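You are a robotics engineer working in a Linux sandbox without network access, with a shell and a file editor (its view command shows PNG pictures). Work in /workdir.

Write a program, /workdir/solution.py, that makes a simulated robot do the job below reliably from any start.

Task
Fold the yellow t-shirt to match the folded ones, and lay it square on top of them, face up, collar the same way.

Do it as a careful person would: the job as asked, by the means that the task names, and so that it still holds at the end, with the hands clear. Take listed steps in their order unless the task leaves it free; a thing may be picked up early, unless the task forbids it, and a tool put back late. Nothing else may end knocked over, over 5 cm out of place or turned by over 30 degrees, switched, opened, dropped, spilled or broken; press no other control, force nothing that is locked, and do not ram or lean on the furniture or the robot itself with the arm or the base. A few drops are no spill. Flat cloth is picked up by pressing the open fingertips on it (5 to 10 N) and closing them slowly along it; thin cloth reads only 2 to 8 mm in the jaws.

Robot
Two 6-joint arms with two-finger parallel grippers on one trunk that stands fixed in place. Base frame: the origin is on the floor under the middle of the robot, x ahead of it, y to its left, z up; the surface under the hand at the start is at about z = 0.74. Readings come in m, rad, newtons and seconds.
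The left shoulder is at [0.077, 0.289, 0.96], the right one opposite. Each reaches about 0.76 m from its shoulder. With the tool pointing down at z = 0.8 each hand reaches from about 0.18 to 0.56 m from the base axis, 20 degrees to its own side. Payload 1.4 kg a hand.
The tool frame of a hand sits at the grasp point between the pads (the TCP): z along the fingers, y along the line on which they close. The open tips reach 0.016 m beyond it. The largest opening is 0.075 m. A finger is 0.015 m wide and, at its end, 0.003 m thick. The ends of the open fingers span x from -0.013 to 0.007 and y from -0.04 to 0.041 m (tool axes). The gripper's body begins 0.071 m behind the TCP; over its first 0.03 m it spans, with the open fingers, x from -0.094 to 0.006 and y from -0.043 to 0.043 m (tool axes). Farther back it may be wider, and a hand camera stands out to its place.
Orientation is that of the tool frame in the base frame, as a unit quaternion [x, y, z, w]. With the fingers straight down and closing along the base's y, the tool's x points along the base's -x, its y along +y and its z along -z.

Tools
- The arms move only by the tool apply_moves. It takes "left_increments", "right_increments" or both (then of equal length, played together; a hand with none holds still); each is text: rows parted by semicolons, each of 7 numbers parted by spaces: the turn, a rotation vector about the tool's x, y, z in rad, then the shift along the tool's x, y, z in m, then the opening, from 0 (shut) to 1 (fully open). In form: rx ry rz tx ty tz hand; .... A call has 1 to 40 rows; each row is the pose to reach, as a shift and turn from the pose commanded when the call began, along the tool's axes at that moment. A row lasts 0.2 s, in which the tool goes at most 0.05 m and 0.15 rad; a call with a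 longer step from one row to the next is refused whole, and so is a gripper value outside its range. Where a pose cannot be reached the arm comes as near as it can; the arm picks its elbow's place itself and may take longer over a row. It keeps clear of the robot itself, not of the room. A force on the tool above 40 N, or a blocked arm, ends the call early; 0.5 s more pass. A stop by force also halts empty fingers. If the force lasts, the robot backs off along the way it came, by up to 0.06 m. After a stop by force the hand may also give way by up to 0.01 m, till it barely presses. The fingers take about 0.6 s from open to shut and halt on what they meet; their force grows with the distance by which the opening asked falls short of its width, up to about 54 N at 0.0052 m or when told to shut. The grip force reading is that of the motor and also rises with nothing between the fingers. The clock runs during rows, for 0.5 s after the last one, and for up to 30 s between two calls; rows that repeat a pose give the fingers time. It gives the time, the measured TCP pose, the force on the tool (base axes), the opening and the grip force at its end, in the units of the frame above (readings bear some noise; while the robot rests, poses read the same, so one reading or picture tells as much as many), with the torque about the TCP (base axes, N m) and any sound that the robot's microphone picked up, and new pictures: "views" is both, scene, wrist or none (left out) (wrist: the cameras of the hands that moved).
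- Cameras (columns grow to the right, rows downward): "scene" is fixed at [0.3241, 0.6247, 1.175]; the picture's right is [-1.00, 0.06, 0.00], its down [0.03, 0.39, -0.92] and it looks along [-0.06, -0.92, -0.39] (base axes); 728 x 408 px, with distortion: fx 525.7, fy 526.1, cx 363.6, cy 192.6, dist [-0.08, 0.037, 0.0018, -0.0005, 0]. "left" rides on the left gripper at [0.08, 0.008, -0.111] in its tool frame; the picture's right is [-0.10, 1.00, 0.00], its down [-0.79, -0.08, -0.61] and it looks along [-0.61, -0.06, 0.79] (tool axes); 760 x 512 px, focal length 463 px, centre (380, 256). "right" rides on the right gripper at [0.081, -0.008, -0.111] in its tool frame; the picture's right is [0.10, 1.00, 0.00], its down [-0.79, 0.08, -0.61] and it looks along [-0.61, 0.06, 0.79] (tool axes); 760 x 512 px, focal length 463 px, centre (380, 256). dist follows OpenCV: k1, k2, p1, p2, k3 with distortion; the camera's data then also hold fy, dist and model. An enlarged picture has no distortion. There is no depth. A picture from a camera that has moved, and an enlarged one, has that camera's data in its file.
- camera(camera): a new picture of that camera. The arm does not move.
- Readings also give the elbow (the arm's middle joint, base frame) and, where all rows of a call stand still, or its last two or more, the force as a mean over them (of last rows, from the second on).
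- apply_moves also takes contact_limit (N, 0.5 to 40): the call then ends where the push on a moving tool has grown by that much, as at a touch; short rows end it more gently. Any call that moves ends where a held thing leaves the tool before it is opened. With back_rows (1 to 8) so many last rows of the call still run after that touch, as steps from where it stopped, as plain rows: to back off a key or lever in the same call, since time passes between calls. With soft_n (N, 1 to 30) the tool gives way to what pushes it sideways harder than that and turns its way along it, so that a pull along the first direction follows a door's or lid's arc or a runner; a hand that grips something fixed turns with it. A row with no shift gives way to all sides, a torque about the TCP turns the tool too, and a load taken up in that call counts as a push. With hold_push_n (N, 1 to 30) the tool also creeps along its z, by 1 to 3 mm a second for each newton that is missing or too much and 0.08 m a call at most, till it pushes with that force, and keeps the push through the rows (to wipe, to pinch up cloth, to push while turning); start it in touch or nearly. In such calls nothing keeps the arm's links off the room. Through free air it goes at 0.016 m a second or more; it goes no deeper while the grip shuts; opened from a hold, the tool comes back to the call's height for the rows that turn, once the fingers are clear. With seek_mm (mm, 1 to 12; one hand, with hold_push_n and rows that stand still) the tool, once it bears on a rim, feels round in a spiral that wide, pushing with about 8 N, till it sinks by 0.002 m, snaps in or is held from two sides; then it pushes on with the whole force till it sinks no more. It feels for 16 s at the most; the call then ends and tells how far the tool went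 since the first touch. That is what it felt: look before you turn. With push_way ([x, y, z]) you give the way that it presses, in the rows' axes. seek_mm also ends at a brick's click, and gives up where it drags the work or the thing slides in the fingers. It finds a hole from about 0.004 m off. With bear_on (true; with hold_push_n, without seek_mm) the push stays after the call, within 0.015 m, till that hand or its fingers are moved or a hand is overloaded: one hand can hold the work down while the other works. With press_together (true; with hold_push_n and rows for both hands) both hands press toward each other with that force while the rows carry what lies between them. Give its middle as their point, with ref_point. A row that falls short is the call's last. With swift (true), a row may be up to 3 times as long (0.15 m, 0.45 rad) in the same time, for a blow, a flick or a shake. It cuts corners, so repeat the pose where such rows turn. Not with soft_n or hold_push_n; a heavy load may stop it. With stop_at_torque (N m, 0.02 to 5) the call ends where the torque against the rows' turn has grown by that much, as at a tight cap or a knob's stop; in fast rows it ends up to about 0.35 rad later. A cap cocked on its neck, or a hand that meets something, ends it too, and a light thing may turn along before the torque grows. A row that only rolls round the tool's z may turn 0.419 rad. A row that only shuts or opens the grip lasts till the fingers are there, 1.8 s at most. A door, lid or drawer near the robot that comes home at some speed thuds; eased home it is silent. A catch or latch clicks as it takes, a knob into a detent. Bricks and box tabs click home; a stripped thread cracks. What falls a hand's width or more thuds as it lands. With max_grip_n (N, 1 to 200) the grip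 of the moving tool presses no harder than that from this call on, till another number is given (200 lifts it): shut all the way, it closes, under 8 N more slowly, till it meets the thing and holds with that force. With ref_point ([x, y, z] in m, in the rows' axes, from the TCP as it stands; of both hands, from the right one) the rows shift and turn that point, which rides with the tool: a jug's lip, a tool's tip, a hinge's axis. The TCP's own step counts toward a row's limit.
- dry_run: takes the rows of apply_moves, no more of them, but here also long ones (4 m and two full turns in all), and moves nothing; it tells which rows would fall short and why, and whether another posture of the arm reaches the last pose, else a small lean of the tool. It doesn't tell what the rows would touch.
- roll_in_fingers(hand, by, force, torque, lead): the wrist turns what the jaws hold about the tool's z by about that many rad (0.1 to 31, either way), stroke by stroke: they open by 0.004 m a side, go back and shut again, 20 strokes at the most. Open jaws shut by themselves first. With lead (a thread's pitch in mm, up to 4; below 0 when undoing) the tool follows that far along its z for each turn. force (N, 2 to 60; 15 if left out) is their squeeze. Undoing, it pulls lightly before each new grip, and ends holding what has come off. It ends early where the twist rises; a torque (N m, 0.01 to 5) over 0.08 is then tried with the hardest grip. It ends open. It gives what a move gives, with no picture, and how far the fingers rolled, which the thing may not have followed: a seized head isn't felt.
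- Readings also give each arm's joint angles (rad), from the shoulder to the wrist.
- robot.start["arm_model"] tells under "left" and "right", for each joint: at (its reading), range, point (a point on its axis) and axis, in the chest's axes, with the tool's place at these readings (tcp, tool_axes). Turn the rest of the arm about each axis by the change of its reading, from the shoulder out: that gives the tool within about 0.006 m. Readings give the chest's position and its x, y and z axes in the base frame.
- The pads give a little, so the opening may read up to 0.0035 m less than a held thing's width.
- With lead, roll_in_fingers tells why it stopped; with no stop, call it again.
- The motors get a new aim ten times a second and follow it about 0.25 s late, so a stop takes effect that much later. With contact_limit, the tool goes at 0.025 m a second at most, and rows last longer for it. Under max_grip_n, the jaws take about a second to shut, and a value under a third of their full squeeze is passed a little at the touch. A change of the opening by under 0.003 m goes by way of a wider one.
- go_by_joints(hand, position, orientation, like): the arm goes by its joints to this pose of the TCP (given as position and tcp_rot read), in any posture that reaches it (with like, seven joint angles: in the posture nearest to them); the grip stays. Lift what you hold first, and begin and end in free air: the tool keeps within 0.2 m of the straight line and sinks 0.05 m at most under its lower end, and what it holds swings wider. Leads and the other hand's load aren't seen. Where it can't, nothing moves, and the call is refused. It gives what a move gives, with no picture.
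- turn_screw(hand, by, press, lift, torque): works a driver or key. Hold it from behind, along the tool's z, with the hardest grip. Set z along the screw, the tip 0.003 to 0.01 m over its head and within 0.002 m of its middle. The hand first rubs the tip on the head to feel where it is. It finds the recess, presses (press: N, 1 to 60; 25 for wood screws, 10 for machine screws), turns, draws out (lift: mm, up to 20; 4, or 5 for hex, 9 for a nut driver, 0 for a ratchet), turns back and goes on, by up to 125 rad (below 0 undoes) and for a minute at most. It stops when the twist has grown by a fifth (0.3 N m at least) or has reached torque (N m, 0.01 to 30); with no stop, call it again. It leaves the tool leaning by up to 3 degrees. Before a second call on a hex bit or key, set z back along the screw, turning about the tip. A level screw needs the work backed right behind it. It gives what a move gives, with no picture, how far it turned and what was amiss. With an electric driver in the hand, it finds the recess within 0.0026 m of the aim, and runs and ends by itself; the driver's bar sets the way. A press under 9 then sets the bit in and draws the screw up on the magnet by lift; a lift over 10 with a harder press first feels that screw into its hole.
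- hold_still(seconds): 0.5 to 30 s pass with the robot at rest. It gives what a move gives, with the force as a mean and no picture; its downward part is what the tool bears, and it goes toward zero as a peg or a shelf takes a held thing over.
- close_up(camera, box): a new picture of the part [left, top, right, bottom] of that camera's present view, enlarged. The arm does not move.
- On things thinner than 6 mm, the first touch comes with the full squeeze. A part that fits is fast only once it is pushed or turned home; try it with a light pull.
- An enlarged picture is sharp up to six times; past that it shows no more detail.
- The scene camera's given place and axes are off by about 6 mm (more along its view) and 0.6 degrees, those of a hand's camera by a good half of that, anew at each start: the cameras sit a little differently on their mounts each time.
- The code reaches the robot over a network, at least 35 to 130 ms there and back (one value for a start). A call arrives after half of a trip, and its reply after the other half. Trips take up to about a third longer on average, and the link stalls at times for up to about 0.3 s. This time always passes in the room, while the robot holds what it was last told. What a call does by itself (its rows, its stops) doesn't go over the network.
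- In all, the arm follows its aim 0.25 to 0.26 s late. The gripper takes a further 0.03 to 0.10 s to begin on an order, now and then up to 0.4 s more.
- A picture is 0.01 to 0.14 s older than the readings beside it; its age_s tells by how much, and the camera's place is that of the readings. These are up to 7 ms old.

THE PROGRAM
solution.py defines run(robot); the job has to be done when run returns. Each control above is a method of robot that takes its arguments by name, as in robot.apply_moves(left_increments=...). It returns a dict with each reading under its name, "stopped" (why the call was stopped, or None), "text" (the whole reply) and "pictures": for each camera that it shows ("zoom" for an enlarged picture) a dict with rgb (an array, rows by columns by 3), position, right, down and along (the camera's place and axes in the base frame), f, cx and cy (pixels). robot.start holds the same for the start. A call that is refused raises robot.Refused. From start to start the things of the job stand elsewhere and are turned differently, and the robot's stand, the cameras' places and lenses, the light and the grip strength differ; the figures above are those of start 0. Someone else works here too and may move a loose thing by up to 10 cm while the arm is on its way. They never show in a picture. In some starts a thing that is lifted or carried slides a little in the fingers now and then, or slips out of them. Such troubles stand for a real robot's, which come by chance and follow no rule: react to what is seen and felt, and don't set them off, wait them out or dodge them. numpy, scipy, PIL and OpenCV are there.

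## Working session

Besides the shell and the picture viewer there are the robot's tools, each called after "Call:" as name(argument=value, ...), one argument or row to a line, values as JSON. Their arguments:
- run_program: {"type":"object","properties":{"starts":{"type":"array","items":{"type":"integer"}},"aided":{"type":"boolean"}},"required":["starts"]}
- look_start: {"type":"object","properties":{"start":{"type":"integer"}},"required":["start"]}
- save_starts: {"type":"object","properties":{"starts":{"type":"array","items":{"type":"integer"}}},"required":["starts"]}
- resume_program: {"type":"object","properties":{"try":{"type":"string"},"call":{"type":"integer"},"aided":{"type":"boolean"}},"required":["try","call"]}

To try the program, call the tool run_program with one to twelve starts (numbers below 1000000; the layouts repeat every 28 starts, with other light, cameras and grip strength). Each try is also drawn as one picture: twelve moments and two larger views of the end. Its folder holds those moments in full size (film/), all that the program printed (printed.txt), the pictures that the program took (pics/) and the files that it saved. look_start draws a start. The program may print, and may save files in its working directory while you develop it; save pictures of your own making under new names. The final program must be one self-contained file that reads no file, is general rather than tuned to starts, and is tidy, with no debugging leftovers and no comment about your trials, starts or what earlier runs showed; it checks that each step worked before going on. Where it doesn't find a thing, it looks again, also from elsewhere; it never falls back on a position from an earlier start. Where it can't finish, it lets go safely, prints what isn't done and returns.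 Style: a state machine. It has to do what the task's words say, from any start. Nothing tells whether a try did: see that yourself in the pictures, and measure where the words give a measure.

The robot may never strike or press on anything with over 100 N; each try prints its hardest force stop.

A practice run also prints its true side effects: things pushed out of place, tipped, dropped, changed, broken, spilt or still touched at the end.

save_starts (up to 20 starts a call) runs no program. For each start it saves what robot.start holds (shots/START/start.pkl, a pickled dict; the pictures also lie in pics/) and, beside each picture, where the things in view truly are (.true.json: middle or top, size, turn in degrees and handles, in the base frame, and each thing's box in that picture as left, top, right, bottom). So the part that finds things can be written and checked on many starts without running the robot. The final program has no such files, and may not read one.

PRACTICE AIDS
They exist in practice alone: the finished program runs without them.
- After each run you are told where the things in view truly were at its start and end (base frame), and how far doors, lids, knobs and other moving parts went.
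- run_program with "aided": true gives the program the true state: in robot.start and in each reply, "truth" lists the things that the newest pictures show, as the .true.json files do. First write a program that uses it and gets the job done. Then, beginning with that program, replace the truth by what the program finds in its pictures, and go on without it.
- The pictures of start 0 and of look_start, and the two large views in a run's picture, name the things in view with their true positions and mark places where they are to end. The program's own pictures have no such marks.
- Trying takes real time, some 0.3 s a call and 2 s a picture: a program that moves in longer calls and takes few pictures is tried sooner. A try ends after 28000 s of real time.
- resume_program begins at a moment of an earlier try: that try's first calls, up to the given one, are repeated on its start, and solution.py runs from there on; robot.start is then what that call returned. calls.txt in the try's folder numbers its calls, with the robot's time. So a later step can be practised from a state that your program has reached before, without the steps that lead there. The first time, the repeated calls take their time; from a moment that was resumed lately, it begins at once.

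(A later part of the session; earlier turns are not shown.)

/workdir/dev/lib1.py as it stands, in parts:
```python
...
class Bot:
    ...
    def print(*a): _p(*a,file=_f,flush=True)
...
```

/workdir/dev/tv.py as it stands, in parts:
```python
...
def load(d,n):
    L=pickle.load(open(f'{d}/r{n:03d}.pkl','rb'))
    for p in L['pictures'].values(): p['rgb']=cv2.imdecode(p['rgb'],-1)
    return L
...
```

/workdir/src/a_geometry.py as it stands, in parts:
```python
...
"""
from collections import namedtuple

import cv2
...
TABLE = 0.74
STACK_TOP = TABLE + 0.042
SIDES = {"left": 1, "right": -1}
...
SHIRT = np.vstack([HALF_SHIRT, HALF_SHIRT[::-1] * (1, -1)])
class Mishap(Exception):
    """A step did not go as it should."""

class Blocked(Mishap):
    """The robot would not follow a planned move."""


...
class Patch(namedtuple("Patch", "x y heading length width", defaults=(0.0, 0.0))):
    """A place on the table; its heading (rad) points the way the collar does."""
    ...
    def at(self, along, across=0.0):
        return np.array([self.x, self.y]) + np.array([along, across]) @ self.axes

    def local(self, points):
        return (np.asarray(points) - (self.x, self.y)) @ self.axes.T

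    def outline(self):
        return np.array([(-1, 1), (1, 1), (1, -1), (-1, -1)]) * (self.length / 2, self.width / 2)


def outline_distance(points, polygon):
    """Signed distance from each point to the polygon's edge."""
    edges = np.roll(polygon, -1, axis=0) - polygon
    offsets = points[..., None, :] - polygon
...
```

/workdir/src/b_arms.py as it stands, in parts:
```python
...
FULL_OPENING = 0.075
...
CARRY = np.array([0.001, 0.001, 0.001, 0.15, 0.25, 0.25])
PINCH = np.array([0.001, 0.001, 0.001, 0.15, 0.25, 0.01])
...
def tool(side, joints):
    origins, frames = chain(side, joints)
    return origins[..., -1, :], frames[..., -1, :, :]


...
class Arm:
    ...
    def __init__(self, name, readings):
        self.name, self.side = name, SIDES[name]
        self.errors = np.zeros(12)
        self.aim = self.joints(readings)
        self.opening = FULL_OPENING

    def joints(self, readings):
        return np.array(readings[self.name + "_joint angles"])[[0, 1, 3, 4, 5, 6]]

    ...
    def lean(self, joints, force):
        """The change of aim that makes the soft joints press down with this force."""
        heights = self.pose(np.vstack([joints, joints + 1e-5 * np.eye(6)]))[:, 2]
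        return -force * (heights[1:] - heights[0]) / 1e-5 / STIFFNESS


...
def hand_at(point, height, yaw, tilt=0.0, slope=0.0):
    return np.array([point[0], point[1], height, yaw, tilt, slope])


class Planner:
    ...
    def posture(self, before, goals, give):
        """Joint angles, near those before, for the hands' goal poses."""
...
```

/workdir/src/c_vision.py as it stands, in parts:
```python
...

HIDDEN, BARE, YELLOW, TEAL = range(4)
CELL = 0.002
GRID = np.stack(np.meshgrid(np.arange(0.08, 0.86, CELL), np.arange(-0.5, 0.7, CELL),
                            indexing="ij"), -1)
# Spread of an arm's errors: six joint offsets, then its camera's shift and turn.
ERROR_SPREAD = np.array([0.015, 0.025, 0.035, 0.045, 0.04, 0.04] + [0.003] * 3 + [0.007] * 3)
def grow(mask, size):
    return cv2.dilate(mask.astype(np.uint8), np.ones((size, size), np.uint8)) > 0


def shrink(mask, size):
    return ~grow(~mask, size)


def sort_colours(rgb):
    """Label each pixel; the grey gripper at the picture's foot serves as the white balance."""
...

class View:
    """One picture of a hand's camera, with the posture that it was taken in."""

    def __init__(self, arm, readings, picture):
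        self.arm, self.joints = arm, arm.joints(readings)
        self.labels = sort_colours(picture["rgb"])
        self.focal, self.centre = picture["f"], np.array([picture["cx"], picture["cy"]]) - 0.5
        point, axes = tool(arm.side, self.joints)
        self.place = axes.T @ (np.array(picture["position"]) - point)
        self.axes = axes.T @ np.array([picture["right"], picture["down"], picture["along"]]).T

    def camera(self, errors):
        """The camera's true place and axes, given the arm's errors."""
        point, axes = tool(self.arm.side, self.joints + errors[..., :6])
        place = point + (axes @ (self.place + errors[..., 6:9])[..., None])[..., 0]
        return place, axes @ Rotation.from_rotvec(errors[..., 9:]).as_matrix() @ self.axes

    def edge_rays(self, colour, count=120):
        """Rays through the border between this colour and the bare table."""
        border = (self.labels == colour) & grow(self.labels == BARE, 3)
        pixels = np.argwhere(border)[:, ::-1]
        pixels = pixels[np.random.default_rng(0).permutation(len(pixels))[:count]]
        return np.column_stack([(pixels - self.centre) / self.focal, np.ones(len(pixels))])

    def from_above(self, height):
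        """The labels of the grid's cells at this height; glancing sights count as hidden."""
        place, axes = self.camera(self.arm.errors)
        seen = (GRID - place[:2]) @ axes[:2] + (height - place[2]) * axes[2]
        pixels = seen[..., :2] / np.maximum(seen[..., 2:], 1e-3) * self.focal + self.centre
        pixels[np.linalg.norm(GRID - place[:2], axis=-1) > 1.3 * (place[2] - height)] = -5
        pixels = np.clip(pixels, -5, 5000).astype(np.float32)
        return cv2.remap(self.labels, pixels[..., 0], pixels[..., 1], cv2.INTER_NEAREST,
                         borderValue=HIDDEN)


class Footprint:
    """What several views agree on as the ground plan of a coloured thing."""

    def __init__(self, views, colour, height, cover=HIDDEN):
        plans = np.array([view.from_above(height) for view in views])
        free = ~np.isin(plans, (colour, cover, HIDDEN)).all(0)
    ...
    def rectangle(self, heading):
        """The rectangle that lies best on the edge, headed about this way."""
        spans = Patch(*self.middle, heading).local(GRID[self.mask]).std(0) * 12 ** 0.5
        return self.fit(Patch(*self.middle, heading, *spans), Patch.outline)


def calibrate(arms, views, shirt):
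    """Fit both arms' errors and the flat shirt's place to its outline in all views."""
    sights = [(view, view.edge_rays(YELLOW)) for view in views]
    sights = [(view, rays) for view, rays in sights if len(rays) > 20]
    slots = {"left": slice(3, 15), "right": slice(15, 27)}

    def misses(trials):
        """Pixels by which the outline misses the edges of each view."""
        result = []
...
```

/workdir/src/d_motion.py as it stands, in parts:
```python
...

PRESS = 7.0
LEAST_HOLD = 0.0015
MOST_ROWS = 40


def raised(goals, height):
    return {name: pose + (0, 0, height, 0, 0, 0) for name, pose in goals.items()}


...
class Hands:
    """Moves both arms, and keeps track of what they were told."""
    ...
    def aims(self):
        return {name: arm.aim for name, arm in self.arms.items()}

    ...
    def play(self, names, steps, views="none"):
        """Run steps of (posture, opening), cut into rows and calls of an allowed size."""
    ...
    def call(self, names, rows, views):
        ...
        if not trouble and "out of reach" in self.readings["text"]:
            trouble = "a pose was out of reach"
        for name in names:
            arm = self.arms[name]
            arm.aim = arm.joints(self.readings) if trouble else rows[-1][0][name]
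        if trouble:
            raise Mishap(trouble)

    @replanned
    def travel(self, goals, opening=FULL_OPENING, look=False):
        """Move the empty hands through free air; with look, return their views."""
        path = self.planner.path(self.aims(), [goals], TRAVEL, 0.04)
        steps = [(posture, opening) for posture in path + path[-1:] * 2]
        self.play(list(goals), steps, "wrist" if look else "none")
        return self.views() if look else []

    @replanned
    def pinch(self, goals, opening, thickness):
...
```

```bash
cd /workdir && cat dev/fake2.py dev/v15.py dev/v16.py; cat runs/015_start477/out.txt; cat runs/015_start477/printed.txt; ls runs/015_start477 runs/015_start477/film
```

```text
import sys,pickle,time,glob
exec(''.join(open(f).read() for f in sorted(glob.glob('/workdir/src/[a-z]_*.py'))))
np.set_printoptions(precision=3,suppress=True,linewidth=200)
TR=pickle.load(open('/workdir/dev/truth.pkl','rb'))
note=lambda *a:None
class R:
    def __init__(s,n): s.start=pickle.load(open(f'/workdir/shots/{n}/start.pkl','rb'))
R.camera=lambda s,**k:None
R.dry_run=lambda s,**k:{'text':''}
import traceback
REP=[]
_path=Planner.path
def path(s,start,wp,give,stride):
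    worst=[0,0,0,0]; _post=Planner.posture
    def post(s,before,goals,give):
        r=_post(s,before,goals,give)
        e=[s.arms[n].pose(r[n])-goals[n] for n in goals]
        worst[0]=max(worst[0],s.crowding(r).max()*1000); worst[1]=max(worst[1],max(np.linalg.norm(x[:3]) for x in e)*1000)
        worst[2]=max(worst[2],max(np.degrees(np.abs(x[3:]).max()) for x in e)); worst[3]=max(worst[3],max(np.degrees(np.abs(r[n]-before[n]).max()) for n in goals))
        return r
    Planner.posture=post; p=_path(s,start,wp,give,stride); Planner.posture=_post
    who='/'.join(x.name for x in traceback.extract_stack()[-4:-1:2])
    REP.append((who,len(p),*worst,give is TRAVEL)); return p
Planner.path=path
def call(s,names,rows,options):
    L=dict(s.readings); L['pictures']={}
    for n in names:
        s.arms[n].aim=rows[-1][0][n]; q=s.arms[n].aim; L[n+'_joint angles']=np.r_[q[:2],0,q[2:]]; L[n+'_gripper_width']=0.004
    s.readings=L
Hands.call=call
import os
P.update(eval(os.environ.get('P','{}')))
for n in map(int,sys.argv[1:] or range(28)):
    sh,S=Patch(*TR[n][0]),Patch(*TR[n][1]); REP.clear(); t=time.time()
    class Footprint:
        def __init__(s,views,colour,*a,**k):
            s.colour=colour; s.middle=S.at(0) if colour==TEAL else sh.at(0.24); s.whole=1; s.area=0
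        def rectangle(s,h):
            if s.colour==TEAL: return S,0
            return sys._getframe(1).f_locals.get('patch',S),0
    calibrate=lambda a,v,r: sh
    run(R(n))
    print(n,'%.0fs'%(time.time()-t),'rows',sum(r[1] for r in REP),'; '.join('%s c%.0f p%.0f a%.0f j%.0f'%(r[0],*r[2:6]) for r in REP if r[2]>4 or r[3]>(30 if r[6] else 3) or r[4]>32 or r[5]>25))
OBS = hand_at((0.30, -0.12), 0.97, 0.6, 0.9)
def _obs(hands, cams=("left", "right", "scene")):
    for c in cams: hands.robot.camera(camera=c)
def single(self):
    hands, strip = self.hands, self.strip
    hands.travel({"right": OBS})
    stack = self.stack
    fold = P["half_u"] - strip.length / 2
    def line(patch, along, height, slope=0.0):
        return {"left": hand_at(patch.at(along), height, patch.heading - QUARTER, 0, slope)}
    hands.travel(line(strip, fold, TABLE + 0.10), P["half_w"], look=True)
    held = hands.pinch(line(strip, fold, TABLE), P["half_w"], 0.015)
    if P["double"]:
        hands.carry(held, [line(strip, fold, TABLE + 0.025)])
        hands.play(["left"], [(hands.aims(), P["half_w"])] * 3)
        _obs(hands)
        held = hands.pinch(line(strip, fold, TABLE), P["half_w"], 0.015)
    end = -stack.length / 2 + P["lay_end"]
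    s, top = P["slope"], P["top"]
    hands.carry(held, [line(strip, fold, TABLE + 0.12), line(strip, fold + 0.03, STACK_TOP + top)]); _obs(hands)
    hands.carry(hands.aims(), [line(stack, end + P["lay_far"], STACK_TOP + top)]); _obs(hands)
    hands.carry(hands.aims(), [line(stack, end + 0.1, STACK_TOP + 0.10, 0.5 * s)]); _obs(hands)
    hands.carry(hands.aims(), [line(stack, end + 0.035, STACK_TOP + 0.045, s), line(stack, end, STACK_TOP + P["lay_z"], s)])
    if P["double"]:
        here = hands.aims()
        hands.play(["left"], [(here, 0.03)] * 3 + [(q, 0.03) for q in hands.planner.path(here, [line(stack, end - 0.035, STACK_TOP + 0.04, 0.0), line(stack, end - 0.035, STACK_TOP + 0.12, 0.0)], CARRY, 0.02)])
    else:
        hands.let_go(["left"], P["open_w"])
    return self.check
def variant(s):
    k = s // 28 % 3
    P.update(slope=0.0, top=0.24, double=False)
    P.update([dict(), dict(double=True, lay_end=0.055, slope=0.5, top=0.21, lay_far=0.22), dict(side_v=0.073, top_near=0.04, top_far=0.005)][k])
    Job.lay_on_stack = single
    note(P)
POSES = ((0.30, 0.20, 0.95, -1.3, 0.0, 0.2), (0.33, 0.16, 0.90, -1.3, 0.2, 0.4), (0.30, 0.12, 0.86, -0.2, 0.45, 0.0), (0.33, 0.20, 0.84, -0.5, 0.4, 0.0), (0.36, 0.13, 0.82, 0.0, 0.5, 0.0),
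         (0.25, 0.13, 0.97, 0.0, 0.2, 0.0), (0.20, 0.14, 0.93, -1.5, 0.0, -0.25), (0.20, 0.22, 0.86, -1.5, 0.0, 0.0), (0.04, 0.25, 0.93, -1.0, 0.0, 0.0), (0.03, 0.16, 0.84, 0.0, -0.25, 0.0),
         (0.12, 0.14, 1.02, 0.0, -0.2, 0.25), (0.14, 0.30, 0.95, -1.5, 0.3, 0.0), (0.15, 0.13, 0.95, 0.6, 0.0, -0.3), (0.05, 0.14, 1.0, -0.5, 0.2, 0.0))
def _more(self):
    hands, sh = self.hands, self.shirt
    for along, across, height, yaw, tilt, slope in POSES:
        try:
            hands.travel({name: hand_at(sh.at(along, side * across), height, sh.heading + side * yaw, tilt, side * -slope if abs(yaw) < 0.7 else side * slope) for name, side in SIDES.items()}, look=True)
        except Mishap as e: note("mishap", e)
def variant(s):
    Job.fold_sides = _more
## {'side_v': 0.073, 'side_far': 0.38, 'side_near': 0.025, 'side_w': 0.035, 'top_far': 0.005, 'top_near': 0.04, 'half_u': 0.205, 'half_w': 0.075, 'lay_end': 0.03, 'lay_z': 0.015, 'lay_far': 0.25, 'lay_slope': 0.0, 'open_w': 0.04, 'slope': 0.0, 'top': 0.24, 'double': False}
[1 survey/travel] t=2.5 real=4 
[2 survey/travel] t=6.3 real=5 
[3 survey/travel] t=9.6 real=5 
[4 survey/travel] t=13.0 real=5 
## shirt Patch(0.184 0.017 4.2deg L0.000 W0.000) [-1.   0.5  0.6  2.2  1.   0.5 -3.7  0.5 -1.4] [ 0.6  0.   0.4 -1.8 -1.7  1.3  1.8  1.1 -1.7]
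[5 stack_views/travel] t=17.7 real=4 
[6 stack_views/travel] t=19.6 real=3 
[7 stack_views/travel] t=23.4 real=5 
## stack Patch(0.285 0.432 -0.9deg L0.207 W0.171) 0.0029 1.0000 0.0360
[8 fold_sides/travel] t=29.3 real=8 
[9 fold_sides/pinch] t=31.3 real=3 
   l tip [0.549 0.12  0.762] ang [ 4. 26.  0.] F [-7.6  4.5  0.9] w 0.0350 gf 0
   r tip [0.206 0.09  0.769] ang [  4. -14.   0.] F [-1.1 -3.1  1.8] w 0.0353 gf 0
[10 fold_sides/pinch] t=34.5 real=50 
   l tip [0.56  0.117 0.739] ang [ 9. 28. -0.] F [-6.3  3.2  8.6] w 0.0027 gf 57
   r tip [0.204 0.097 0.745] ang [  8. -22.   1.] F [-1.8 -2.3 12.2] w 0.0046 gf 8
[11 fold_sides/carry] t=46.3 real=246 
   l tip [0.552 0.126 0.746] ang [ 5. 22.  3.] F [ 9.6 -7.4  0.7] w 0.0026 gf 57
   r tip [0.205 0.105 0.757] ang [  3. -18.   6.] F [-6.9 -9.5  1.7] w 0.0028 gf 58
[12 fold_sides/let_go] t=48.7 real=51 
   l tip [0.558 0.132 0.825] ang [ 4. 24.  2.] F [ 0.1 -0.2 -2.8] w 0.0356 gf 0
   r tip [0.201 0.1   0.829] ang [  3. -19.   6.] F [-2.8 -0.5 -2.9] w 0.0344 gf 0
[13 measure/travel] t=54.4 real=8 
[14 measure/travel] t=57.5 real=5 
## measure Patch(0.392 0.047 3.1deg L0.421 W0.155) 0.0032 0.9442 0.0662
[15 single/travel] t=61.8 real=3 
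[16 single/travel] t=64.6 real=4 
[17 single/pinch] t=66.1 real=1 
   l tip [0.384 0.047 0.78 ] ang [-87.  -1.  -1.] F [1.6 0.4 1.5] w 0.0744 gf 0
[18 single/pinch] t=70.1 real=101 
   l tip [0.39  0.046 0.738] ang [-87.  -0.   1.] F [ 0.4 -0.5 11.1] w 0.0086 gf 11
[19 single/carry] t=73.8 real=87 
   l tip [0.411 0.044 1.007] ang [-87.   8.  10.] F [-1.7 -1.1 -3.5] w 0.0085 gf 10
[20 single/_obs] t=-1.0 real=5 
[21 single/_obs] t=-1.0 real=6 
[22 single/_obs] t=-1.0 real=16 
[23 single/carry] t=78.3 real=119 
   l tip [0.457 0.425 1.019] ang [-89.  -2.   8.] F [-8.2 -1.4 -5.9] w 0.0086 gf 9
[24 single/_obs] t=-1.0 real=7 
[25 single/_obs] t=-1.0 real=8 
[26 single/_obs] t=-1.0 real=8 
[27 single/carry] t=81.4 real=104 
   l tip [0.309 0.43  0.879] ang [-90.   1.  -4.] F [ 6.6 -0.5  1. ] w 0.0085 gf 9
[28 single/_obs] t=-1.0 real=7 
[29 single/_obs] t=-1.0 real=10 
[30 single/_obs] t=-1.0 real=10 
[31 single/carry] t=84.1 real=93 
   l tip [0.218 0.427 0.798] ang [-89.  -3.  -8.] F [ 2.  -2.   3.3] w 0.0086 gf 9
[32 single/let_go] t=91.0 real=232 
   l tip [0.216 0.435 0.883] ang [-89.  -6.  -8.] F [-0.8  0.3 -3.1] w 0.0405 gf 0
[33 stack_views/travel] t=95.3 real=7 
[34 stack_views/travel] t=97.2 real=4 
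[35 stack_views/travel] t=101.1 real=7 
## final Patch(0.013 -0.012 -3.8deg L0.206 W0.159) 0.0044 1.0000 0.0334
runs/015_start477:
calls.txt
errors.pkl
film
film.png
out.txt
pics
printed.txt
r000.pkl
r001.pkl
r002.pkl
r003.pkl
r004.pkl
r005.pkl
r006.pkl
r007.pkl
r008.pkl
r009.pkl
r010.pkl
r011.pkl
r012.pkl
r013.pkl
r014.pkl
r015.pkl
r016.pkl
r017.pkl
r018.pkl
r019.pkl
r020.pkl
r021.pkl
r022.pkl
r023.pkl
r024.pkl
r025.pkl
r026.pkl
r027.pkl
r028.pkl
r029.pkl
r030.pkl
r031.pkl
r032.pkl
r033.pkl
r034.pkl
r035.pkl
solution.py

runs/015_start477/film:
00_0s.png
01_6s.png
02_20s.png
03_25s.png
04_39s.png
05_46s.png
06_62s.png
07_70s.png
08_79s.png
09_82s.png
10_97s.png
11_101s.png
```

```bash
cd /workdir && python3 dev/tv.py 015 477 483 486 490 421 427 && cat runs/014_start473/out.txt | tail -30; python3 -c "
import pickle
T=pickle.load(open('dev/truth.pkl','rb'))
print(type(T)); 
for k in list(T)[:28]: print(k,T[k])
" | cut -c1-400
```

```text
[3 survey/travel] t=9.8 real=6 
[4 survey/travel] t=13.2 real=5 
## shirt Patch(0.259 -0.125 3.5deg L0.000 W0.000) [-0.8  0.7 -0.3  1.4 -0.5  1.  -0.7 -2.2 -1.5] [ 0.7  0.   0.1 -2.   1.4  1.9  0.7  2.5 -1.3]
[5 stack_views/travel] t=18.7 real=4 
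[6 stack_views/travel] t=20.7 real=3 
[7 stack_views/travel] t=25.0 real=5 
## stack Patch(0.375 0.338 -1.1deg L0.204 W0.174) 0.0030 0.9887 0.0359
[8 fold_sides/travel] t=31.4 real=7 
[9 fold_sides/pinch] t=33.8 real=2 
   l tip [ 0.633 -0.018  0.772] ang [-6. 42. -1.] F [-6.5  5.7  2.7] w 0.0352 gf 0
   r tip [ 0.269 -0.048  0.754] ang [ 2. -6. -1.] F [ 5.5  5.  -3.4] w 0.0351 gf 0
[10 fold_sides/pinch] t=37.3 real=60 
   l tip [ 0.638 -0.027  0.745] ang [-5. 44.  0.] F [-9.4  7.9  9.6] w 0.0033 gf 52
   r tip [ 0.292 -0.042  0.741] ang [1. 2. 0.] F [-0.8 -0.8  2.7] w 0.0000 gf 38
Traceback (most recent call last):
  File "solution.py", line 692, in run
    try: _run(_Proxy(robot))
         ~~~~^^^^^^^^^^^^^^^
  File "solution.py", line 635, in run
    state = state()
  File "solution.py", line 599, in fold_sides
    held = hands.pinch(line(start, 0), P["side_w"], 0.005)
  File "solution.py", line 397, in attempt
    return move(hands, *args, **options)
  File "solution.py", line 498, in pinch
    self.check_hold(names)
    ~~~~~~~~~~~~~~~^^^^^^^
  File "solution.py", line 504, in check_hold
    raise Mishap(f"the {name} hand holds no cloth")
<run_path>.Mishap: the right hand holds no cloth
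<class 'list'>Traceback (most recent call last):
  File "<string>", line 5, in <module>
    for k in list(T)[:28]: print(k,T[k])
                                   ~^^^
TypeError: list indices must be integers or slices, not tuple
```

View /workdir/dev/m.png

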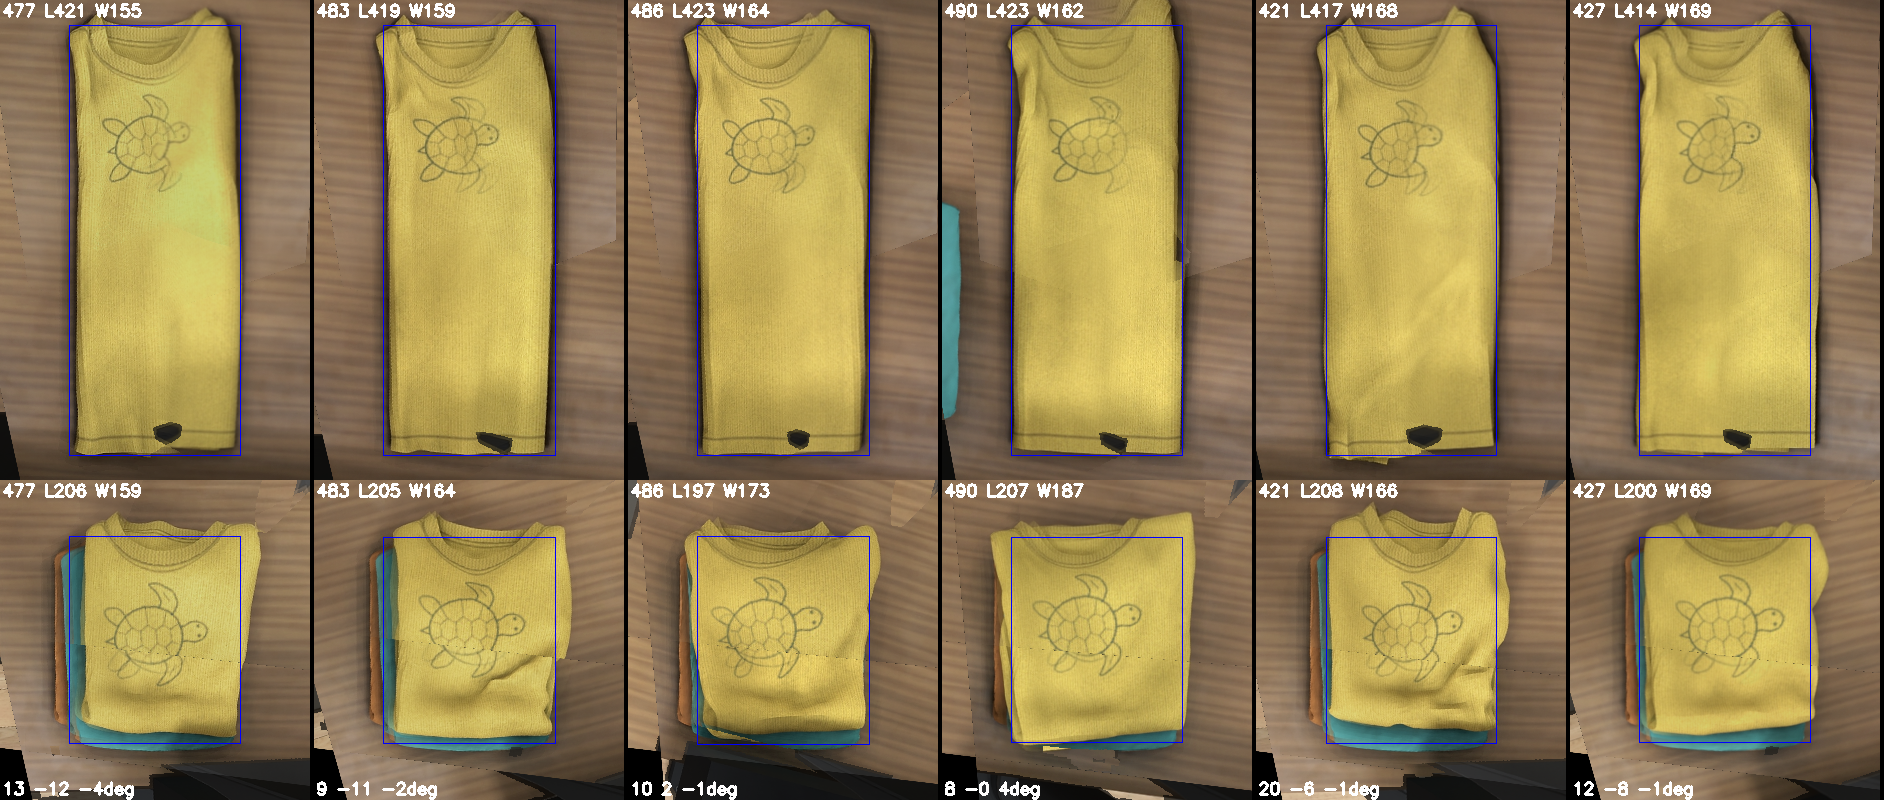

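View /workdir/runs/015_start477/film.png

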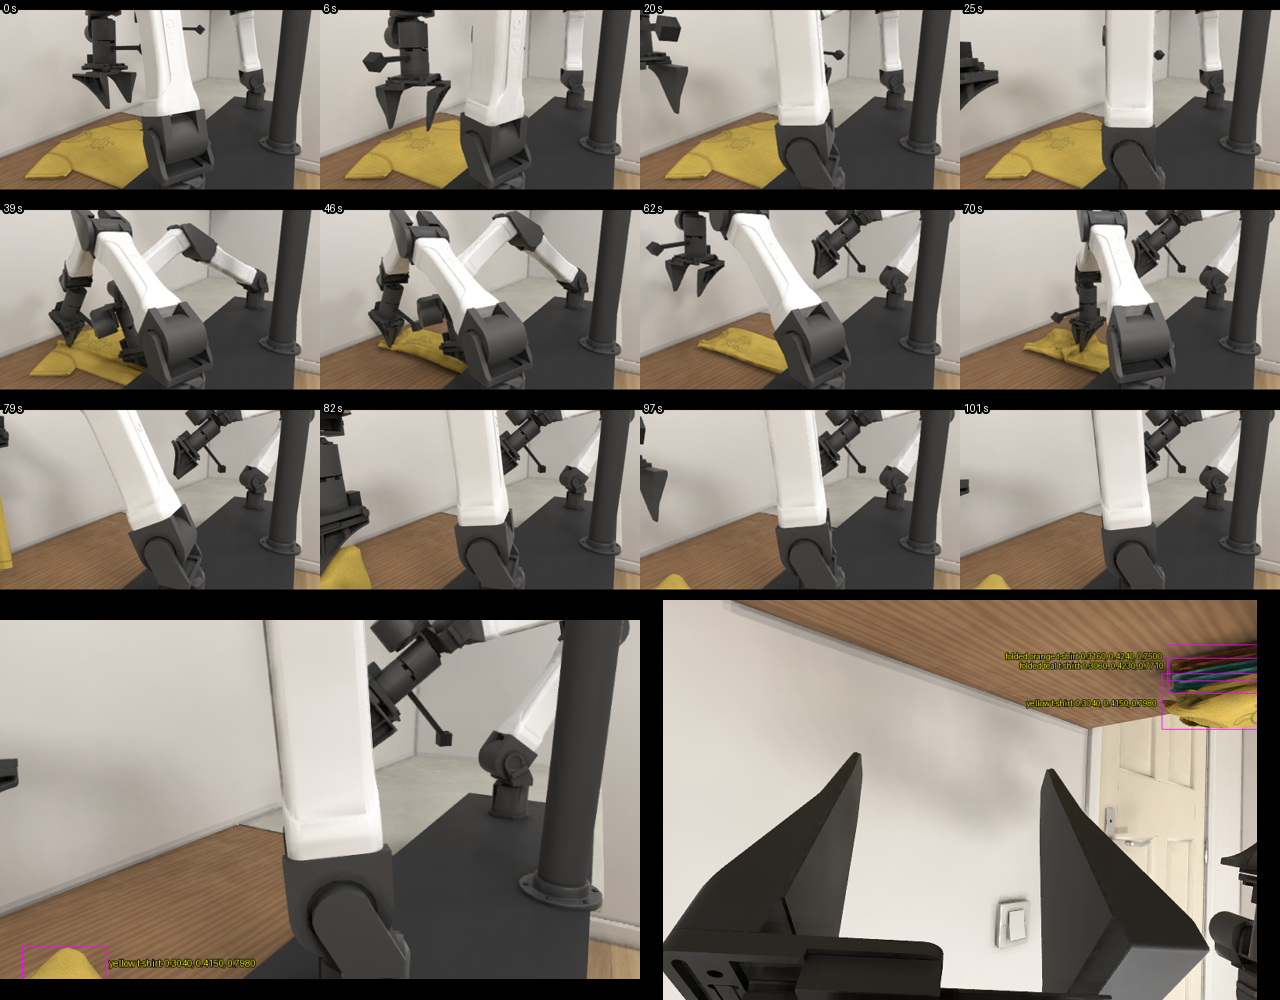

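```bash
cd /workdir && python3 -c "
import pickle,numpy as np
T=pickle.load(open('dev/truth.pkl','rb'))
for k,t in enumerate(T): print(k,np.round(t[0][:2],3),round(np.degrees(t[0][2])),np.round(t[1][:2],3),round(np.degrees(t[1][2])))
"; cat shots/0/pics/*scene*.true.json 2>/dev/null | head -60; ls shots/0 shots/0/pics
```

```text
0 [ 0.221 -0.025] 2 [0.319 0.391] 5
1 [0.19  0.014] 3 [0.306 0.423] -2
2 [ 0.191 -0.008] 7 [0.369 0.408] 16
3 [ 0.198 -0.018] 5 [0.454 0.387] 11
4 [ 0.229 -0.138] 4 [0.454 0.327] 3
5 [ 0.209 -0.058] 7 [0.335 0.346] 4
6 [ 0.202 -0.027] 8 [0.404 0.421] -5
7 [ 0.214 -0.012] 6 [0.344 0.402] -17
8 [0.198 0.016] 1 [0.385 0.427] 7
9 [0.202 0.011] -1 [0.337 0.401] 19
10 [0.221 0.001] 6 [0.291 0.37 ] 14
11 [ 0.181 -0.083] 3 [0.384 0.302] -10
12 [ 0.187 -0.039] 4 [0.397 0.341] 13
13 [ 0.265 -0.048] 6 [0.456 0.348] -3
14 [ 0.246 -0.143] 5 [0.349 0.253] 7
15 [0.179 0.018] 5 [0.33  0.395] 23
16 [0.215 0.02 ] 4 [0.284 0.432] 2
17 [0.202 0.009] 0 [0.457 0.415] -8
18 [ 0.24  -0.028] -1 [0.385 0.335] 16
19 [ 0.252 -0.07 ] 7 [0.419 0.356] 10
20 [ 0.21  -0.038] 5 [0.425 0.396] 21
21 [ 0.188 -0.005] -1 [0.35  0.392] 13
22 [ 0.188 -0.009] 0 [0.34  0.403] 16
23 [0.218 0.009] 4 [0.298 0.372] 2
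24 [ 0.256 -0.081] 0 [0.478 0.343] 1
25 [ 0.258 -0.124] 3 [0.387 0.331] -2
26 [ 0.18  -0.017] 2 [0.335 0.412] -7
27 [ 0.293 -0.098] 3 [0.465 0.321] 1
{"time_s": 0.0, "things": [{"name": "yellow t-shirt", "centre": [0.452, -0.015, 0.742], "corners": [[0.214, 0.142, 0.742], [0.228, -0.191, 0.742], [0.577, -0.262, 0.743], [0.556, 0.242, 0.743]], "top_z": 0.748, "box": [81, 216, 432, 414]}, {"name": "folded teal t-shirt", "centre": [0.319, 0.391, 0.771], "size": [0.189, 0.229, 0.021], "yaw": -85.0, "tilt": 0, "foot_top_z": [0.761, 0.782]}, {"name": "folded orange t-shirt", "centre": [0.331, 0.399, 0.75], "size": [0.189, 0.229, 0.021], "yaw": -88.0, "tilt": 0, "foot_top_z": [0.738, 0.762]}]}shots/0:
pics
start.pkl

shots/0/pics:
000_left.json
000_left.png
000_left.true.json
000_right.json
000_right.png
000_right.true.json
000_scene.json
000_scene.png
000_scene.true.json
```

```bash
cd /workdir && cp -r src old/src_016 && python3 - <<'EOF'
import re
# ---------- a_geometry
p='src/a_geometry.py'; s=open(p).read()
s=s.replace("from collections import namedtuple\n","from collections import Counter, namedtuple\nfrom contextlib import suppress\n")
s=s.replace('''class Blocked(Mishap):''','''class Unseen(Mishap):
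    """A thing is not in the pictures."""


class Blocked(Mishap):''')
s=s.replace('''    def local(self, points):''','''    def moved(self, along, across=0.0):
        return Patch(*self.at(along, across), *self[2:])

    def local(self, points):''')
open(p,'w').write(s)

# ---------- c_vision
p='src/c_vision.py'; s=open(p).read()
a=s.index('class View:'); b=s.index('def calibrate')
new='''class View:
    """One picture of a hand's camera, with the posture that it was taken in."""

    def __init__(self, arm, readings, picture):
        self.arm, self.joints = arm, arm.joints(readings)
        self.rgb, self.labels = picture["rgb"], sort_colours(picture["rgb"])
        self.focal, self.centre = picture["f"], np.array([picture["cx"], picture["cy"]]) - 0.5
        point, axes = tool(arm.side, self.joints)
        self.place = axes.T @ (np.array(picture["position"]) - point)
        self.axes = axes.T @ np.array([picture["right"], picture["down"], picture["along"]]).T

    def camera(self, errors):
        """The camera's true place and axes, given the arm's errors."""
        point, axes = tool(self.arm.side, self.joints + errors[..., :6])
        place = point + (axes @ (self.place + errors[..., 6:9])[..., None])[..., 0]
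        return place, axes @ Rotation.from_rotvec(errors[..., 9:]).as_matrix() @ self.axes

    def edge_rays(self, colour, count=120):
        """Rays through the border between this colour and the bare table."""
        border = (self.labels == colour) & grow(self.labels == BARE, 3)
        pixels = np.argwhere(border)[:, ::-1]
        pixels = pixels[np.random.default_rng(0).permutation(len(pixels))[:count]]
        return np.column_stack([(pixels - self.centre) / self.focal, np.ones(len(pixels))])

    def sample(self, image, points, height):
        """The image's values at points of a level plane; zero where the sight is glancing."""
        place, axes = self.camera(self.arm.errors)
        seen = (points - place[:2]) @ axes[:2] + (height - place[2]) * axes[2]
        pixels = seen[..., :2] / np.maximum(seen[..., 2:], 1e-3) * self.focal + self.centre
        pixels[np.linalg.norm(points - place[:2], axis=-1) > 1.3 * (place[2] - height)] = -5
        pixels = np.clip(pixels, -5, 5000).astype(np.float32)
        return cv2.remap(image, pixels[..., 0], pixels[..., 1], cv2.INTER_NEAREST, borderValue=0)

    def markings(self, patch, height):
        """The dark lines on the yellow cloth in the patch, from above, a pixel to the mm."""
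        shade = np.log(cv2.GaussianBlur(self.rgb[..., :2].sum(-1, np.float32), (0, 0), 0.8) + 4)
        lines = cv2.morphologyEx(shade, cv2.MORPH_BLACKHAT, np.ones((7, 7), np.uint8))
        lines = np.minimum(lines, 0.12) * shrink(self.labels == YELLOW, 7)
        plan = self.sample(lines, patch.grid(0.001), height)
        return cv2.GaussianBlur(plan, (0, 0), 1.8) - cv2.GaussianBlur(plan, (0, 0), 7)


def chest_print(views, shirt):
    """The print and the collar's edge, from the view that shows them best."""
    chest = Patch(*shirt.at(0.305), shirt.heading, 0.11, 0.11)

    def merit(view):
        shown = view.sample(view.labels, chest.grid(CELL), TABLE) == YELLOW
        distance = np.linalg.norm(view.camera(view.arm.errors)[0][:2] - chest.at(0))
        return shown.mean() - 0.3 * distance

    return max(views, key=merit).markings(chest, TABLE + 0.004)


def likeness(pattern, views, patch, height):
    """How well the pattern shows on the patch, upright and undistorted: 1 at best."""
    squares = [Patch(*patch.at(0), patch.heading + twist, 0.22, 0.22)
               for twist in np.radians(range(-15, 16, 5))]
    return max(cv2.matchTemplate(view.markings(square, height), pattern, cv2.TM_CCOEFF_NORMED).max()
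               for view in views for square in squares)


class Footprint:
    """What several views agree on as the ground plan of a coloured thing."""

    def __init__(self, views, colour, height, heading=0.0):
        self.views, self.colour, self.height = views, colour, height
        found, self.free = self.overlay(views)
        contours = cv2.findContours(found.astype(np.uint8), cv2.RETR_EXTERNAL,
                                    cv2.CHAIN_APPROX_NONE)[0]
        contour = max(contours, key=cv2.contourArea, default=None)
        if contour is None or cv2.contourArea(contour) * CELL ** 2 < 0.001:
            raise Unseen(f"the {NAMES[colour]} is not in view")
        self.mask = cv2.fillPoly(np.zeros(found.shape, np.uint8), [contour], 1) > 0
        rows, columns = contour[:, 0, ::-1].T
        real = grow(self.free, 5)[rows, columns]
        self.edge, self.whole = GRID[rows, columns][real], real.mean() > 0.85
        middle = Patch(*GRID[self.mask].mean(0), heading)
        self.patch = Patch(*middle[:3], *middle.local(GRID[self.mask]).std(0) * 12 ** 0.5)
        if self.whole:
            self.patch = self.fit(self.patch)[0]

    def overlay(self, views):
        """The cells where the thing is seen, and those where it is seen not to be."""
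        plans = np.array([view.sample(view.labels, GRID, self.height) for view in views])
        free = ~np.isin(plans, (self.colour, YELLOW, HIDDEN)).all(0)
        return grow(shrink((plans == self.colour).any(0) & ~free, 3), 3), free

    def fit(self, guess, outline=None):
        """Lay the outline, else a rectangle of any size, on the edge; the patch and its misfit."""
        def gaps(numbers):
            patch = Patch(*numbers, *guess[len(numbers):])
            return outline_distance(patch.local(self.edge),
                                    patch.outline() if outline is None else outline)

        if len(self.edge) < 20:
            raise Unseen(f"the edge of the {NAMES[self.colour]} is not in view")
        numbers = np.array(guess if outline is None else guess[:3])
        for scale in (0.02, 0.004):
            best = least_squares(gaps, numbers, loss="soft_l1", f_scale=scale, x_scale=0.01)
            numbers = best.x
        return Patch(*numbers, *guess[len(numbers):]), best.cost

    def as_shirt(self):
        """The place of the flat shirt's hem, tried with the collar every way round."""
        guesses = [Patch(*self.patch.at(0), heading).moved(-0.24)
                   for heading in np.radians(range(-135, 181, 45))]
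        return min((self.fit(guess, SHIRT) for guess in guesses), key=lambda fit: fit[1])[0]

    def overhang(self):
        """The area that sticks out of the rectangle."""
        beyond = np.abs(self.patch.local(GRID[self.mask])) - np.array(self.patch[3:]) / 2
        return (beyond.max(-1) > 0.012).sum() * CELL ** 2

    def middle_at(self, along):
        """How far across the patch the thing's middle lies at this place along it."""
        points = self.patch.local(GRID[self.mask])
        return points[np.abs(points[:, 0] - along) < 0.06, 1].mean()

    def has_moved(self, views):
        """Whether later views show the thing elsewhere."""
        found, free = self.overlay(views)
        changed = (free & shrink(self.mask, 17)) | (found & self.free & ~grow(self.mask, 17))
        return changed.sum() * CELL ** 2 > 0.0015


'''
s=s[:a]+new+s[b:]
s=s.replace("HIDDEN, BARE, YELLOW, TEAL = range(4)\n",'HIDDEN, BARE, YELLOW, TEAL = range(4)\nNAMES = {YELLOW: "shirt", TEAL: "stack"}\n')
s=s.replace('''GRID = np.stack(np.meshgrid(np.arange(0.08, 0.86, CELL), np.arange(-0.5, 0.7, CELL),
                            indexing="ij"), -1)
''','''GRID = Patch(0.47, 0.1, 0.0, 0.78, 1.2).grid(CELL)
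''')
open(p,'w').write(s)
p='src/a_geometry.py'; s=open(p).read()
s=s.replace('''* (self.length / 2, self.width / 2)
''','''* (self.length / 2, self.width / 2)

    def grid(self, step):
        ticks = [np.arange(-span / 2, span / 2, step) for span in (self.length, self.width)]
        return np.stack(np.meshgrid(*ticks, indexing="ij"), -1) @ self.axes + self.at(0)
''')
open(p,'w').write(s)

# ---------- d_motion
p='src/d_motion.py'; s=open(p).read()
a=s.index('    @replanned\n    def pinch')
s=s[:a]+'''    def holds(self, name):
        return LEAST_HOLD < self.readings[name + "_gripper_width"] < MOST_HOLD

    def pinch(self, goals, opening, thickness):
        """Pinch up the cloth at the goals; a hand that misses it tries again, harder."""
        held = self.aims()
        for force in (PRESS, PRESS + 1.5, PRESS + 3):
            held.update(self.press_and_close(goals, opening, thickness, force))
            goals = {name: goal for name, goal in goals.items() if not self.holds(name)}
            if not goals:
                return held
        raise Mishap("the fingers do not catch the cloth")

    @replanned
    def press_and_close(self, goals, opening, thickness, force):
        """Press the open fingertips on the cloth and close them along it; gives their postures."""
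        names = list(goals)
        down = self.planner.path(self.aims(), [raised(goals, thickness + 0.015)], PINCH, 0.025)
        self.play(names, [(posture, opening) for posture in down])
        down = self.planner.path(self.aims(), [goals], PINCH, 0.012)
        lags, pushes = self.lags(), dict.fromkeys(names, force)

        def pressing(posture, share):
            return {name: posture[name] + lags[name]
                    + self.arms[name].lean(posture[name], share * pushes[name]) for name in names}

        steps = [(pressing(posture, 0), opening) for posture in down]
        self.play(names, steps + [(pressing(down[-1], share), opening) for share in (0.5, 1)])
        for _ in range(2):
            lacks = {name: force + FRICTION - self.readings[name + "_force"][2] for name in names}
            if max(lacks.values()) > 2:
                pushes = {name: pushes[name] + np.clip(lacks[name], 0, 6) for name in names}
                self.play(names, [(pressing(down[-1], 1), opening)])
        self.play(names, [(pressing(down[-1], 1 + 0.04 * (row % 2)), max(0, opening - 0.01 * row))
                          for row in range(1, int(opening / 0.01) + 4)])
        return {name: down[-1][name] for name in names}

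    @replanned
    def carry(self, start, waypoints):
        """Move the pinched cloth through the waypoints."""
        names = list(waypoints[0])
        path = self.planner.path(start, waypoints, CARRY, 0.03)
        self.play(names, [(posture, 0) for posture in [start] + path])
        if not all(self.holds(name) for name in names):
            raise Mishap("the cloth slipped out of the fingers")

    @replanned
    def let_go(self, names, opening):
        """Make up for the joints' lag, open the fingers and rise."""
        lags, here = self.lags(), self.aims()
        exact = {name: here[name] + lags[name] for name in names}
        goals = raised({name: self.arms[name].pose(here[name]) for name in names}, 0.09)
        steps = [(exact, 0), (exact, 0), (exact, opening)]
        steps += [(posture, opening) for posture in self.planner.path(here, [goals], CARRY, 0.03)]
        self.play(names, steps)

    def withdraw(self):
        """Put down what is held, let go and rise; then set the aims anew, as a stop shifts them."""
        def at_height(name, low, high):
            pose = self.pose(name)
            pose[2] = np.clip(pose[2], low, high)
            return pose

        held = {name: at_height(name, TABLE + 0.02, STACK_TOP + 0.03)
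                for name in SIDES if self.holds(name)}
        if held:
            with suppress(Mishap):
                self.carry(self.aims(), [held])
        self.call(list(SIDES), [(self.aims(), FULL_OPENING)], "none")
        self.travel({name: at_height(name, 0.92, 1.0) for name in SIDES})
        for name, arm in self.arms.items():
            point, axes = tool(arm.side, arm.aim)
            self.readings = self.robot.go_by_joints(
                hand=name, position=point.tolist(), like=np.insert(arm.aim, 2, 0).tolist(),
                orientation=Rotation.from_matrix(axes).as_quat().tolist())


'''
s=s.replace('''PRESS = 7.0
LEAST_HOLD = 0.0015
''','''PRESS = 7.0
FRICTION = 2.5
LEAST_HOLD, MOST_HOLD = 0.0015, 0.02
''')
open(p,'w').write(s)
p='src/b_arms.py'; s=open(p).read()
s=s.replace("        self.opening = FULL_OPENING\n","")
open(p,'w').write(s)
EOF
cat > src/e_job.py <<'EOF'
# ---------------------------------------------------------------- the job

MOST_TRIES = 4
WORKPLACE = Patch(0.4, 0.0, 0.0)
PARKED = hand_at((0.33, -0.2), 0.94, 0.6)

# Where the left hand looks at a thing from: along and across it, height, yaw, tilt and slope.
# The right hand mirrors them.
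SEARCH_POSES = ((-0.1, 0.36, 0.98, 0.2, 0, 0), (-0.1, 0.3, 0.98, -1.2, 0, 0),
                (-0.1, 0.13, 0.98, 0, 0, 0))
SHIRT_POSES = ((0.02, 0.12, 0.94, 0, 0, 0), (0.11, 0.25, 0.92, -1.2, 0, 0),
               (0.3, 0.2, 0.95, -1.3, 0, 0.2), (0.23, 0.15, 0.87, -0.35, 0.35, 0),
               (0.1, 0.15, 0.92, 0.45, 0, 0))
STRIP_POSES = ((0.13, 0.15, 0.94, -1.3, 0, 0), (-0.13, 0.15, 0.94, -1.3, 0, 0),
               (-0.14, 0, 0.95, 0, 0, 0), (0, 0, 0.95, 0, 0, 0))
PILE_POSES = ((-0.09, 0, 0.97, 0, 0, 0), (0.02, 0, 0.97, 0, 0, 0), (-0.03, 0.1, 0.97, -1.4, 0, 0))

# Folding the sides. Both hands pinch the left crease, this far from the shirt's middle.
SIDE_CREASE = 0.073
SIDE_OPENING = 0.035
# For each hand: its distance from the hem, its tilt, and how far left it keeps on the way down.
SIDE_GRIPS = {"left": (0.38, 0.5, 0.005), "right": (0.025, -0.25, 0.04)}
# Halving: the crease's distance from the hem, and the pinch's distance from the finished fold.
HALF_CREASE = 0.205
FOLD_ROLL = 0.03


def is_strip(patch):
    return 0.37 < patch.length < 0.47


def is_packet(patch):
    return 0.16 < patch.length < 0.26 and 0.13 < patch.width < 0.215


class Job:
    """The states; each one returns the next, and the last one None."""

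    def __init__(self, robot):
        self.hands = Hands(robot)
        self.visits = Counter()
        self.resume = self.survey
        self.to_do = "the shirt is neither folded nor on the stack"
        self.cloth = self.stack = self.pattern = self.crease = self.expected = None

    def survey(self):
        """Find the flat shirt, calibrate the arms on it, and find the stack."""
        hands = self.hands
        views = hands.views() or self.look(WORKPLACE, SEARCH_POSES, SIDES)
        rough = calibrate(hands.arms, views, Footprint(views, YELLOW, TABLE).as_shirt())
        views += self.look(rough, SHIRT_POSES, SIDES)
        shirt = calibrate(hands.arms, views, rough)
        hands.planner.wall = shirt.at(0.46)[0]
        self.cloth = Footprint(views, YELLOW, TABLE + 0.003)
        self.pattern, self.crease = chest_print(views, shirt), shirt.moved(0, SIDE_CREASE)
        self.stack = self.measure(TEAL, STACK_TOP - 0.008, self.spot(TEAL, views), PILE_POSES)
        hands.planner.stack = self.stack.patch
        return self.fold_sides

    def fold_sides(self):
        """Lift the shirt by its left crease and lay it down with both sides tucked under."""
        hands, crease, stack = self.hands, self.crease, self.stack.patch

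        def line(across, height, skew=0):
            return {name: hand_at(crease.at(along, across + skew * lead), TABLE + height,
                                  crease.heading, tilt)
                    for name, (along, tilt, lead) in SIDE_GRIPS.items()}

        # The strip is to end within the left hand's reach, yet clear of the stack.
        goal = min(0.12, stack.at(0, -stack.width / 2 - 0.04)[1])
        end = np.clip(goal - crease.at(0.22)[1], 0.007, 0.15)
        held = self.take(line(0, 0), SIDE_OPENING, 0.005)
        self.resume, self.expected = self.inspect, crease.moved(0.22, end - 0.075)
        hands.carry(held, [line(0, 0.16), line(end, 0.35, 1), line(end - 0.18, 0.17, 1),
                           line(end - 0.08, 0.09), line(end - 0.02, 0.03), line(end, 0.012)])
        hands.let_go(list(SIDES), SIDE_OPENING)
        return self.inspect

    def inspect(self):
        """Measure the cloth on the table and choose what it needs next."""
        self.hands.travel({"right": PARKED})
        self.cloth = self.measure(YELLOW, TABLE + 0.008, self.expected, STRIP_POSES)
        self.expected = cloth = self.cloth.patch
        if is_strip(cloth):
            neat = 0.135 < cloth.width < 0.19 and self.cloth.overhang() < 0.002
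            if not neat and self.visits[self.fold_sides] < MOST_TRIES - 1:
                self.crease = cloth.moved(-cloth.length / 2, cloth.width / 2 - 0.018)
                return self.fold_sides
        elif not is_packet(cloth):
            raise Mishap("the shirt lies crumpled")
        self.to_do = "the shirt is partly folded, but does not lie on the stack"
        self.follow_stack(self.look(self.stack.patch, PILE_POSES))
        return self.lay_on_stack

    def lay_on_stack(self):
        """Lift the cloth by its middle crease, so that it hangs halved, and draw it onto the stack."""
        hands, cloth, stack = self.hands, self.cloth.patch, self.stack.patch
        crease = (HALF_CREASE if is_strip(cloth) else FOLD_ROLL) - cloth.length / 2
        grip = cloth.moved(crease, self.cloth.middle_at(crease) + 0.004)
        end = stack.moved(FOLD_ROLL - stack.length / 2)
        on_stack = outline_distance(stack.local(grip.at(0)), stack.outline()) < 0
        floor = STACK_TOP if on_stack else TABLE

        def line(patch, along, height):
            return {"left": hand_at(patch.at(along), height, patch.heading - np.pi / 2)}

        held = self.take(line(grip, 0, floor), FULL_OPENING, 0.015 if is_strip(cloth) else 0.035)
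        hands.carry(held, [line(grip, 0, floor + 0.12), line(grip, 0.03, STACK_TOP + 0.24),
                           line(end, 0.25, STACK_TOP + 0.24), line(end, 0.035, STACK_TOP + 0.045),
                           line(end, 0, STACK_TOP + 0.015)])
        self.resume = self.check
        hands.let_go(["left"], 0.04)
        return self.check

    def check(self):
        """See whether the shirt lies square on the stack with its print up and upright."""
        self.cloth = self.measure(YELLOW, STACK_TOP + 0.012, self.stack.patch, PILE_POSES)
        self.follow_stack(self.cloth.views)
        packet, stack = self.cloth.patch, self.stack.patch
        offset = np.linalg.norm(packet.at(0) - stack.at(0))
        if not is_packet(packet):
            self.to_do = "the shirt on the stack does not have the size of the others"
            raise Mishap(self.to_do)
        if offset > 0.03 or abs(packet.heading - stack.heading) > np.radians(12):
            self.to_do = "the folded shirt does not lie square on the stack"
        elif likeness(self.pattern, self.cloth.views, stack, STACK_TOP + 0.028) < 0.3:
            self.to_do = "the folded shirt on the stack does not show its front smooth and upright"
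        else:
            return None
        return self.lay_on_stack

    def recover(self):
        """Free the hands after a mishap and go back to looking."""
        self.hands.withdraw()
        return self.resume

    def look(self, patch, poses, names=("left",)):
        """The views of these hands from poses about the patch."""
        views = []
        for along, across, height, yaw, tilt, slope in poses:
            goals = {name: hand_at(patch.at(along, side * across), height,
                                   patch.heading + side * yaw, tilt, side * slope)
                     for name, side in SIDES.items() if name in names}
            views += self.hands.travel(goals, look=True)
        return views

    def spot(self, colour, views):
        """Roughly where a thing is: by these views, else by a search of the table."""
        with suppress(Unseen):
            return Footprint(views, colour, TABLE + 0.02).patch
        return Footprint(self.look(WORKPLACE, SEARCH_POSES, SIDES), colour, TABLE + 0.02).patch

    def measure(self, colour, height, patch, poses):
        """Look at a thing, again from elsewhere if need be, until its whole edge is seen."""
        views = []
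        for _ in range(3):
            views += self.look(patch, poses)
            with suppress(Unseen):
                footprint = Footprint(views, colour, height, patch.heading)
                if footprint.whole:
                    return footprint
            views += self.look(WORKPLACE, SEARCH_POSES, SIDES)
            patch = Footprint(views, colour, height, patch.heading).patch
            self.hands.travel({"right": PARKED})
        raise Unseen(f"the {NAMES[colour]} is not in full view")

    def follow_stack(self, views):
        """If the stack has been moved, find it anew by the part of its edge that shows."""
        known = self.stack.patch
        if self.stack.has_moved(views):
            seen = Footprint(views, TEAL, self.stack.height, known.heading)
            views = self.look(seen.fit(known, known.outline())[0], PILE_POSES)
            self.stack = Footprint(views, TEAL, self.stack.height, known.heading)
            self.stack.patch = self.hands.planner.stack = self.stack.fit(known, known.outline())[0]

    def take(self, goals, opening, thickness):
        """Hover over the cloth, make sure that it still lies there, and pinch it."""
        if self.cloth.has_moved(self.hands.travel(raised(goals, 0.1), opening, look=True)):
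            raise Mishap("the shirt has been moved")
        return self.hands.pinch(goals, opening, thickness)


def run(robot):
    job = Job(robot)
    state = job.survey
    while state and job.visits[state] < MOST_TRIES:
        job.visits[state] += 1
        try:
            state = state()
        except (Mishap, robot.Refused) as mishap:
            print(f"{state.__name__}: {mishap}")
            state = job.recover
    if state:
        with suppress(Mishap, robot.Refused):
            job.hands.withdraw()
        print(f"Not done: {job.to_do}.")
    else:
        print("Done: the shirt lies folded on the stack.")
EOF
ls shots | sort -n | tr '\n' ' '
```

```text
0 1 2 3 4 5 6 7 8 9 10 11 12 13 14 15 16 17 18 19 20 21 22 23 24 25 26 27 
```

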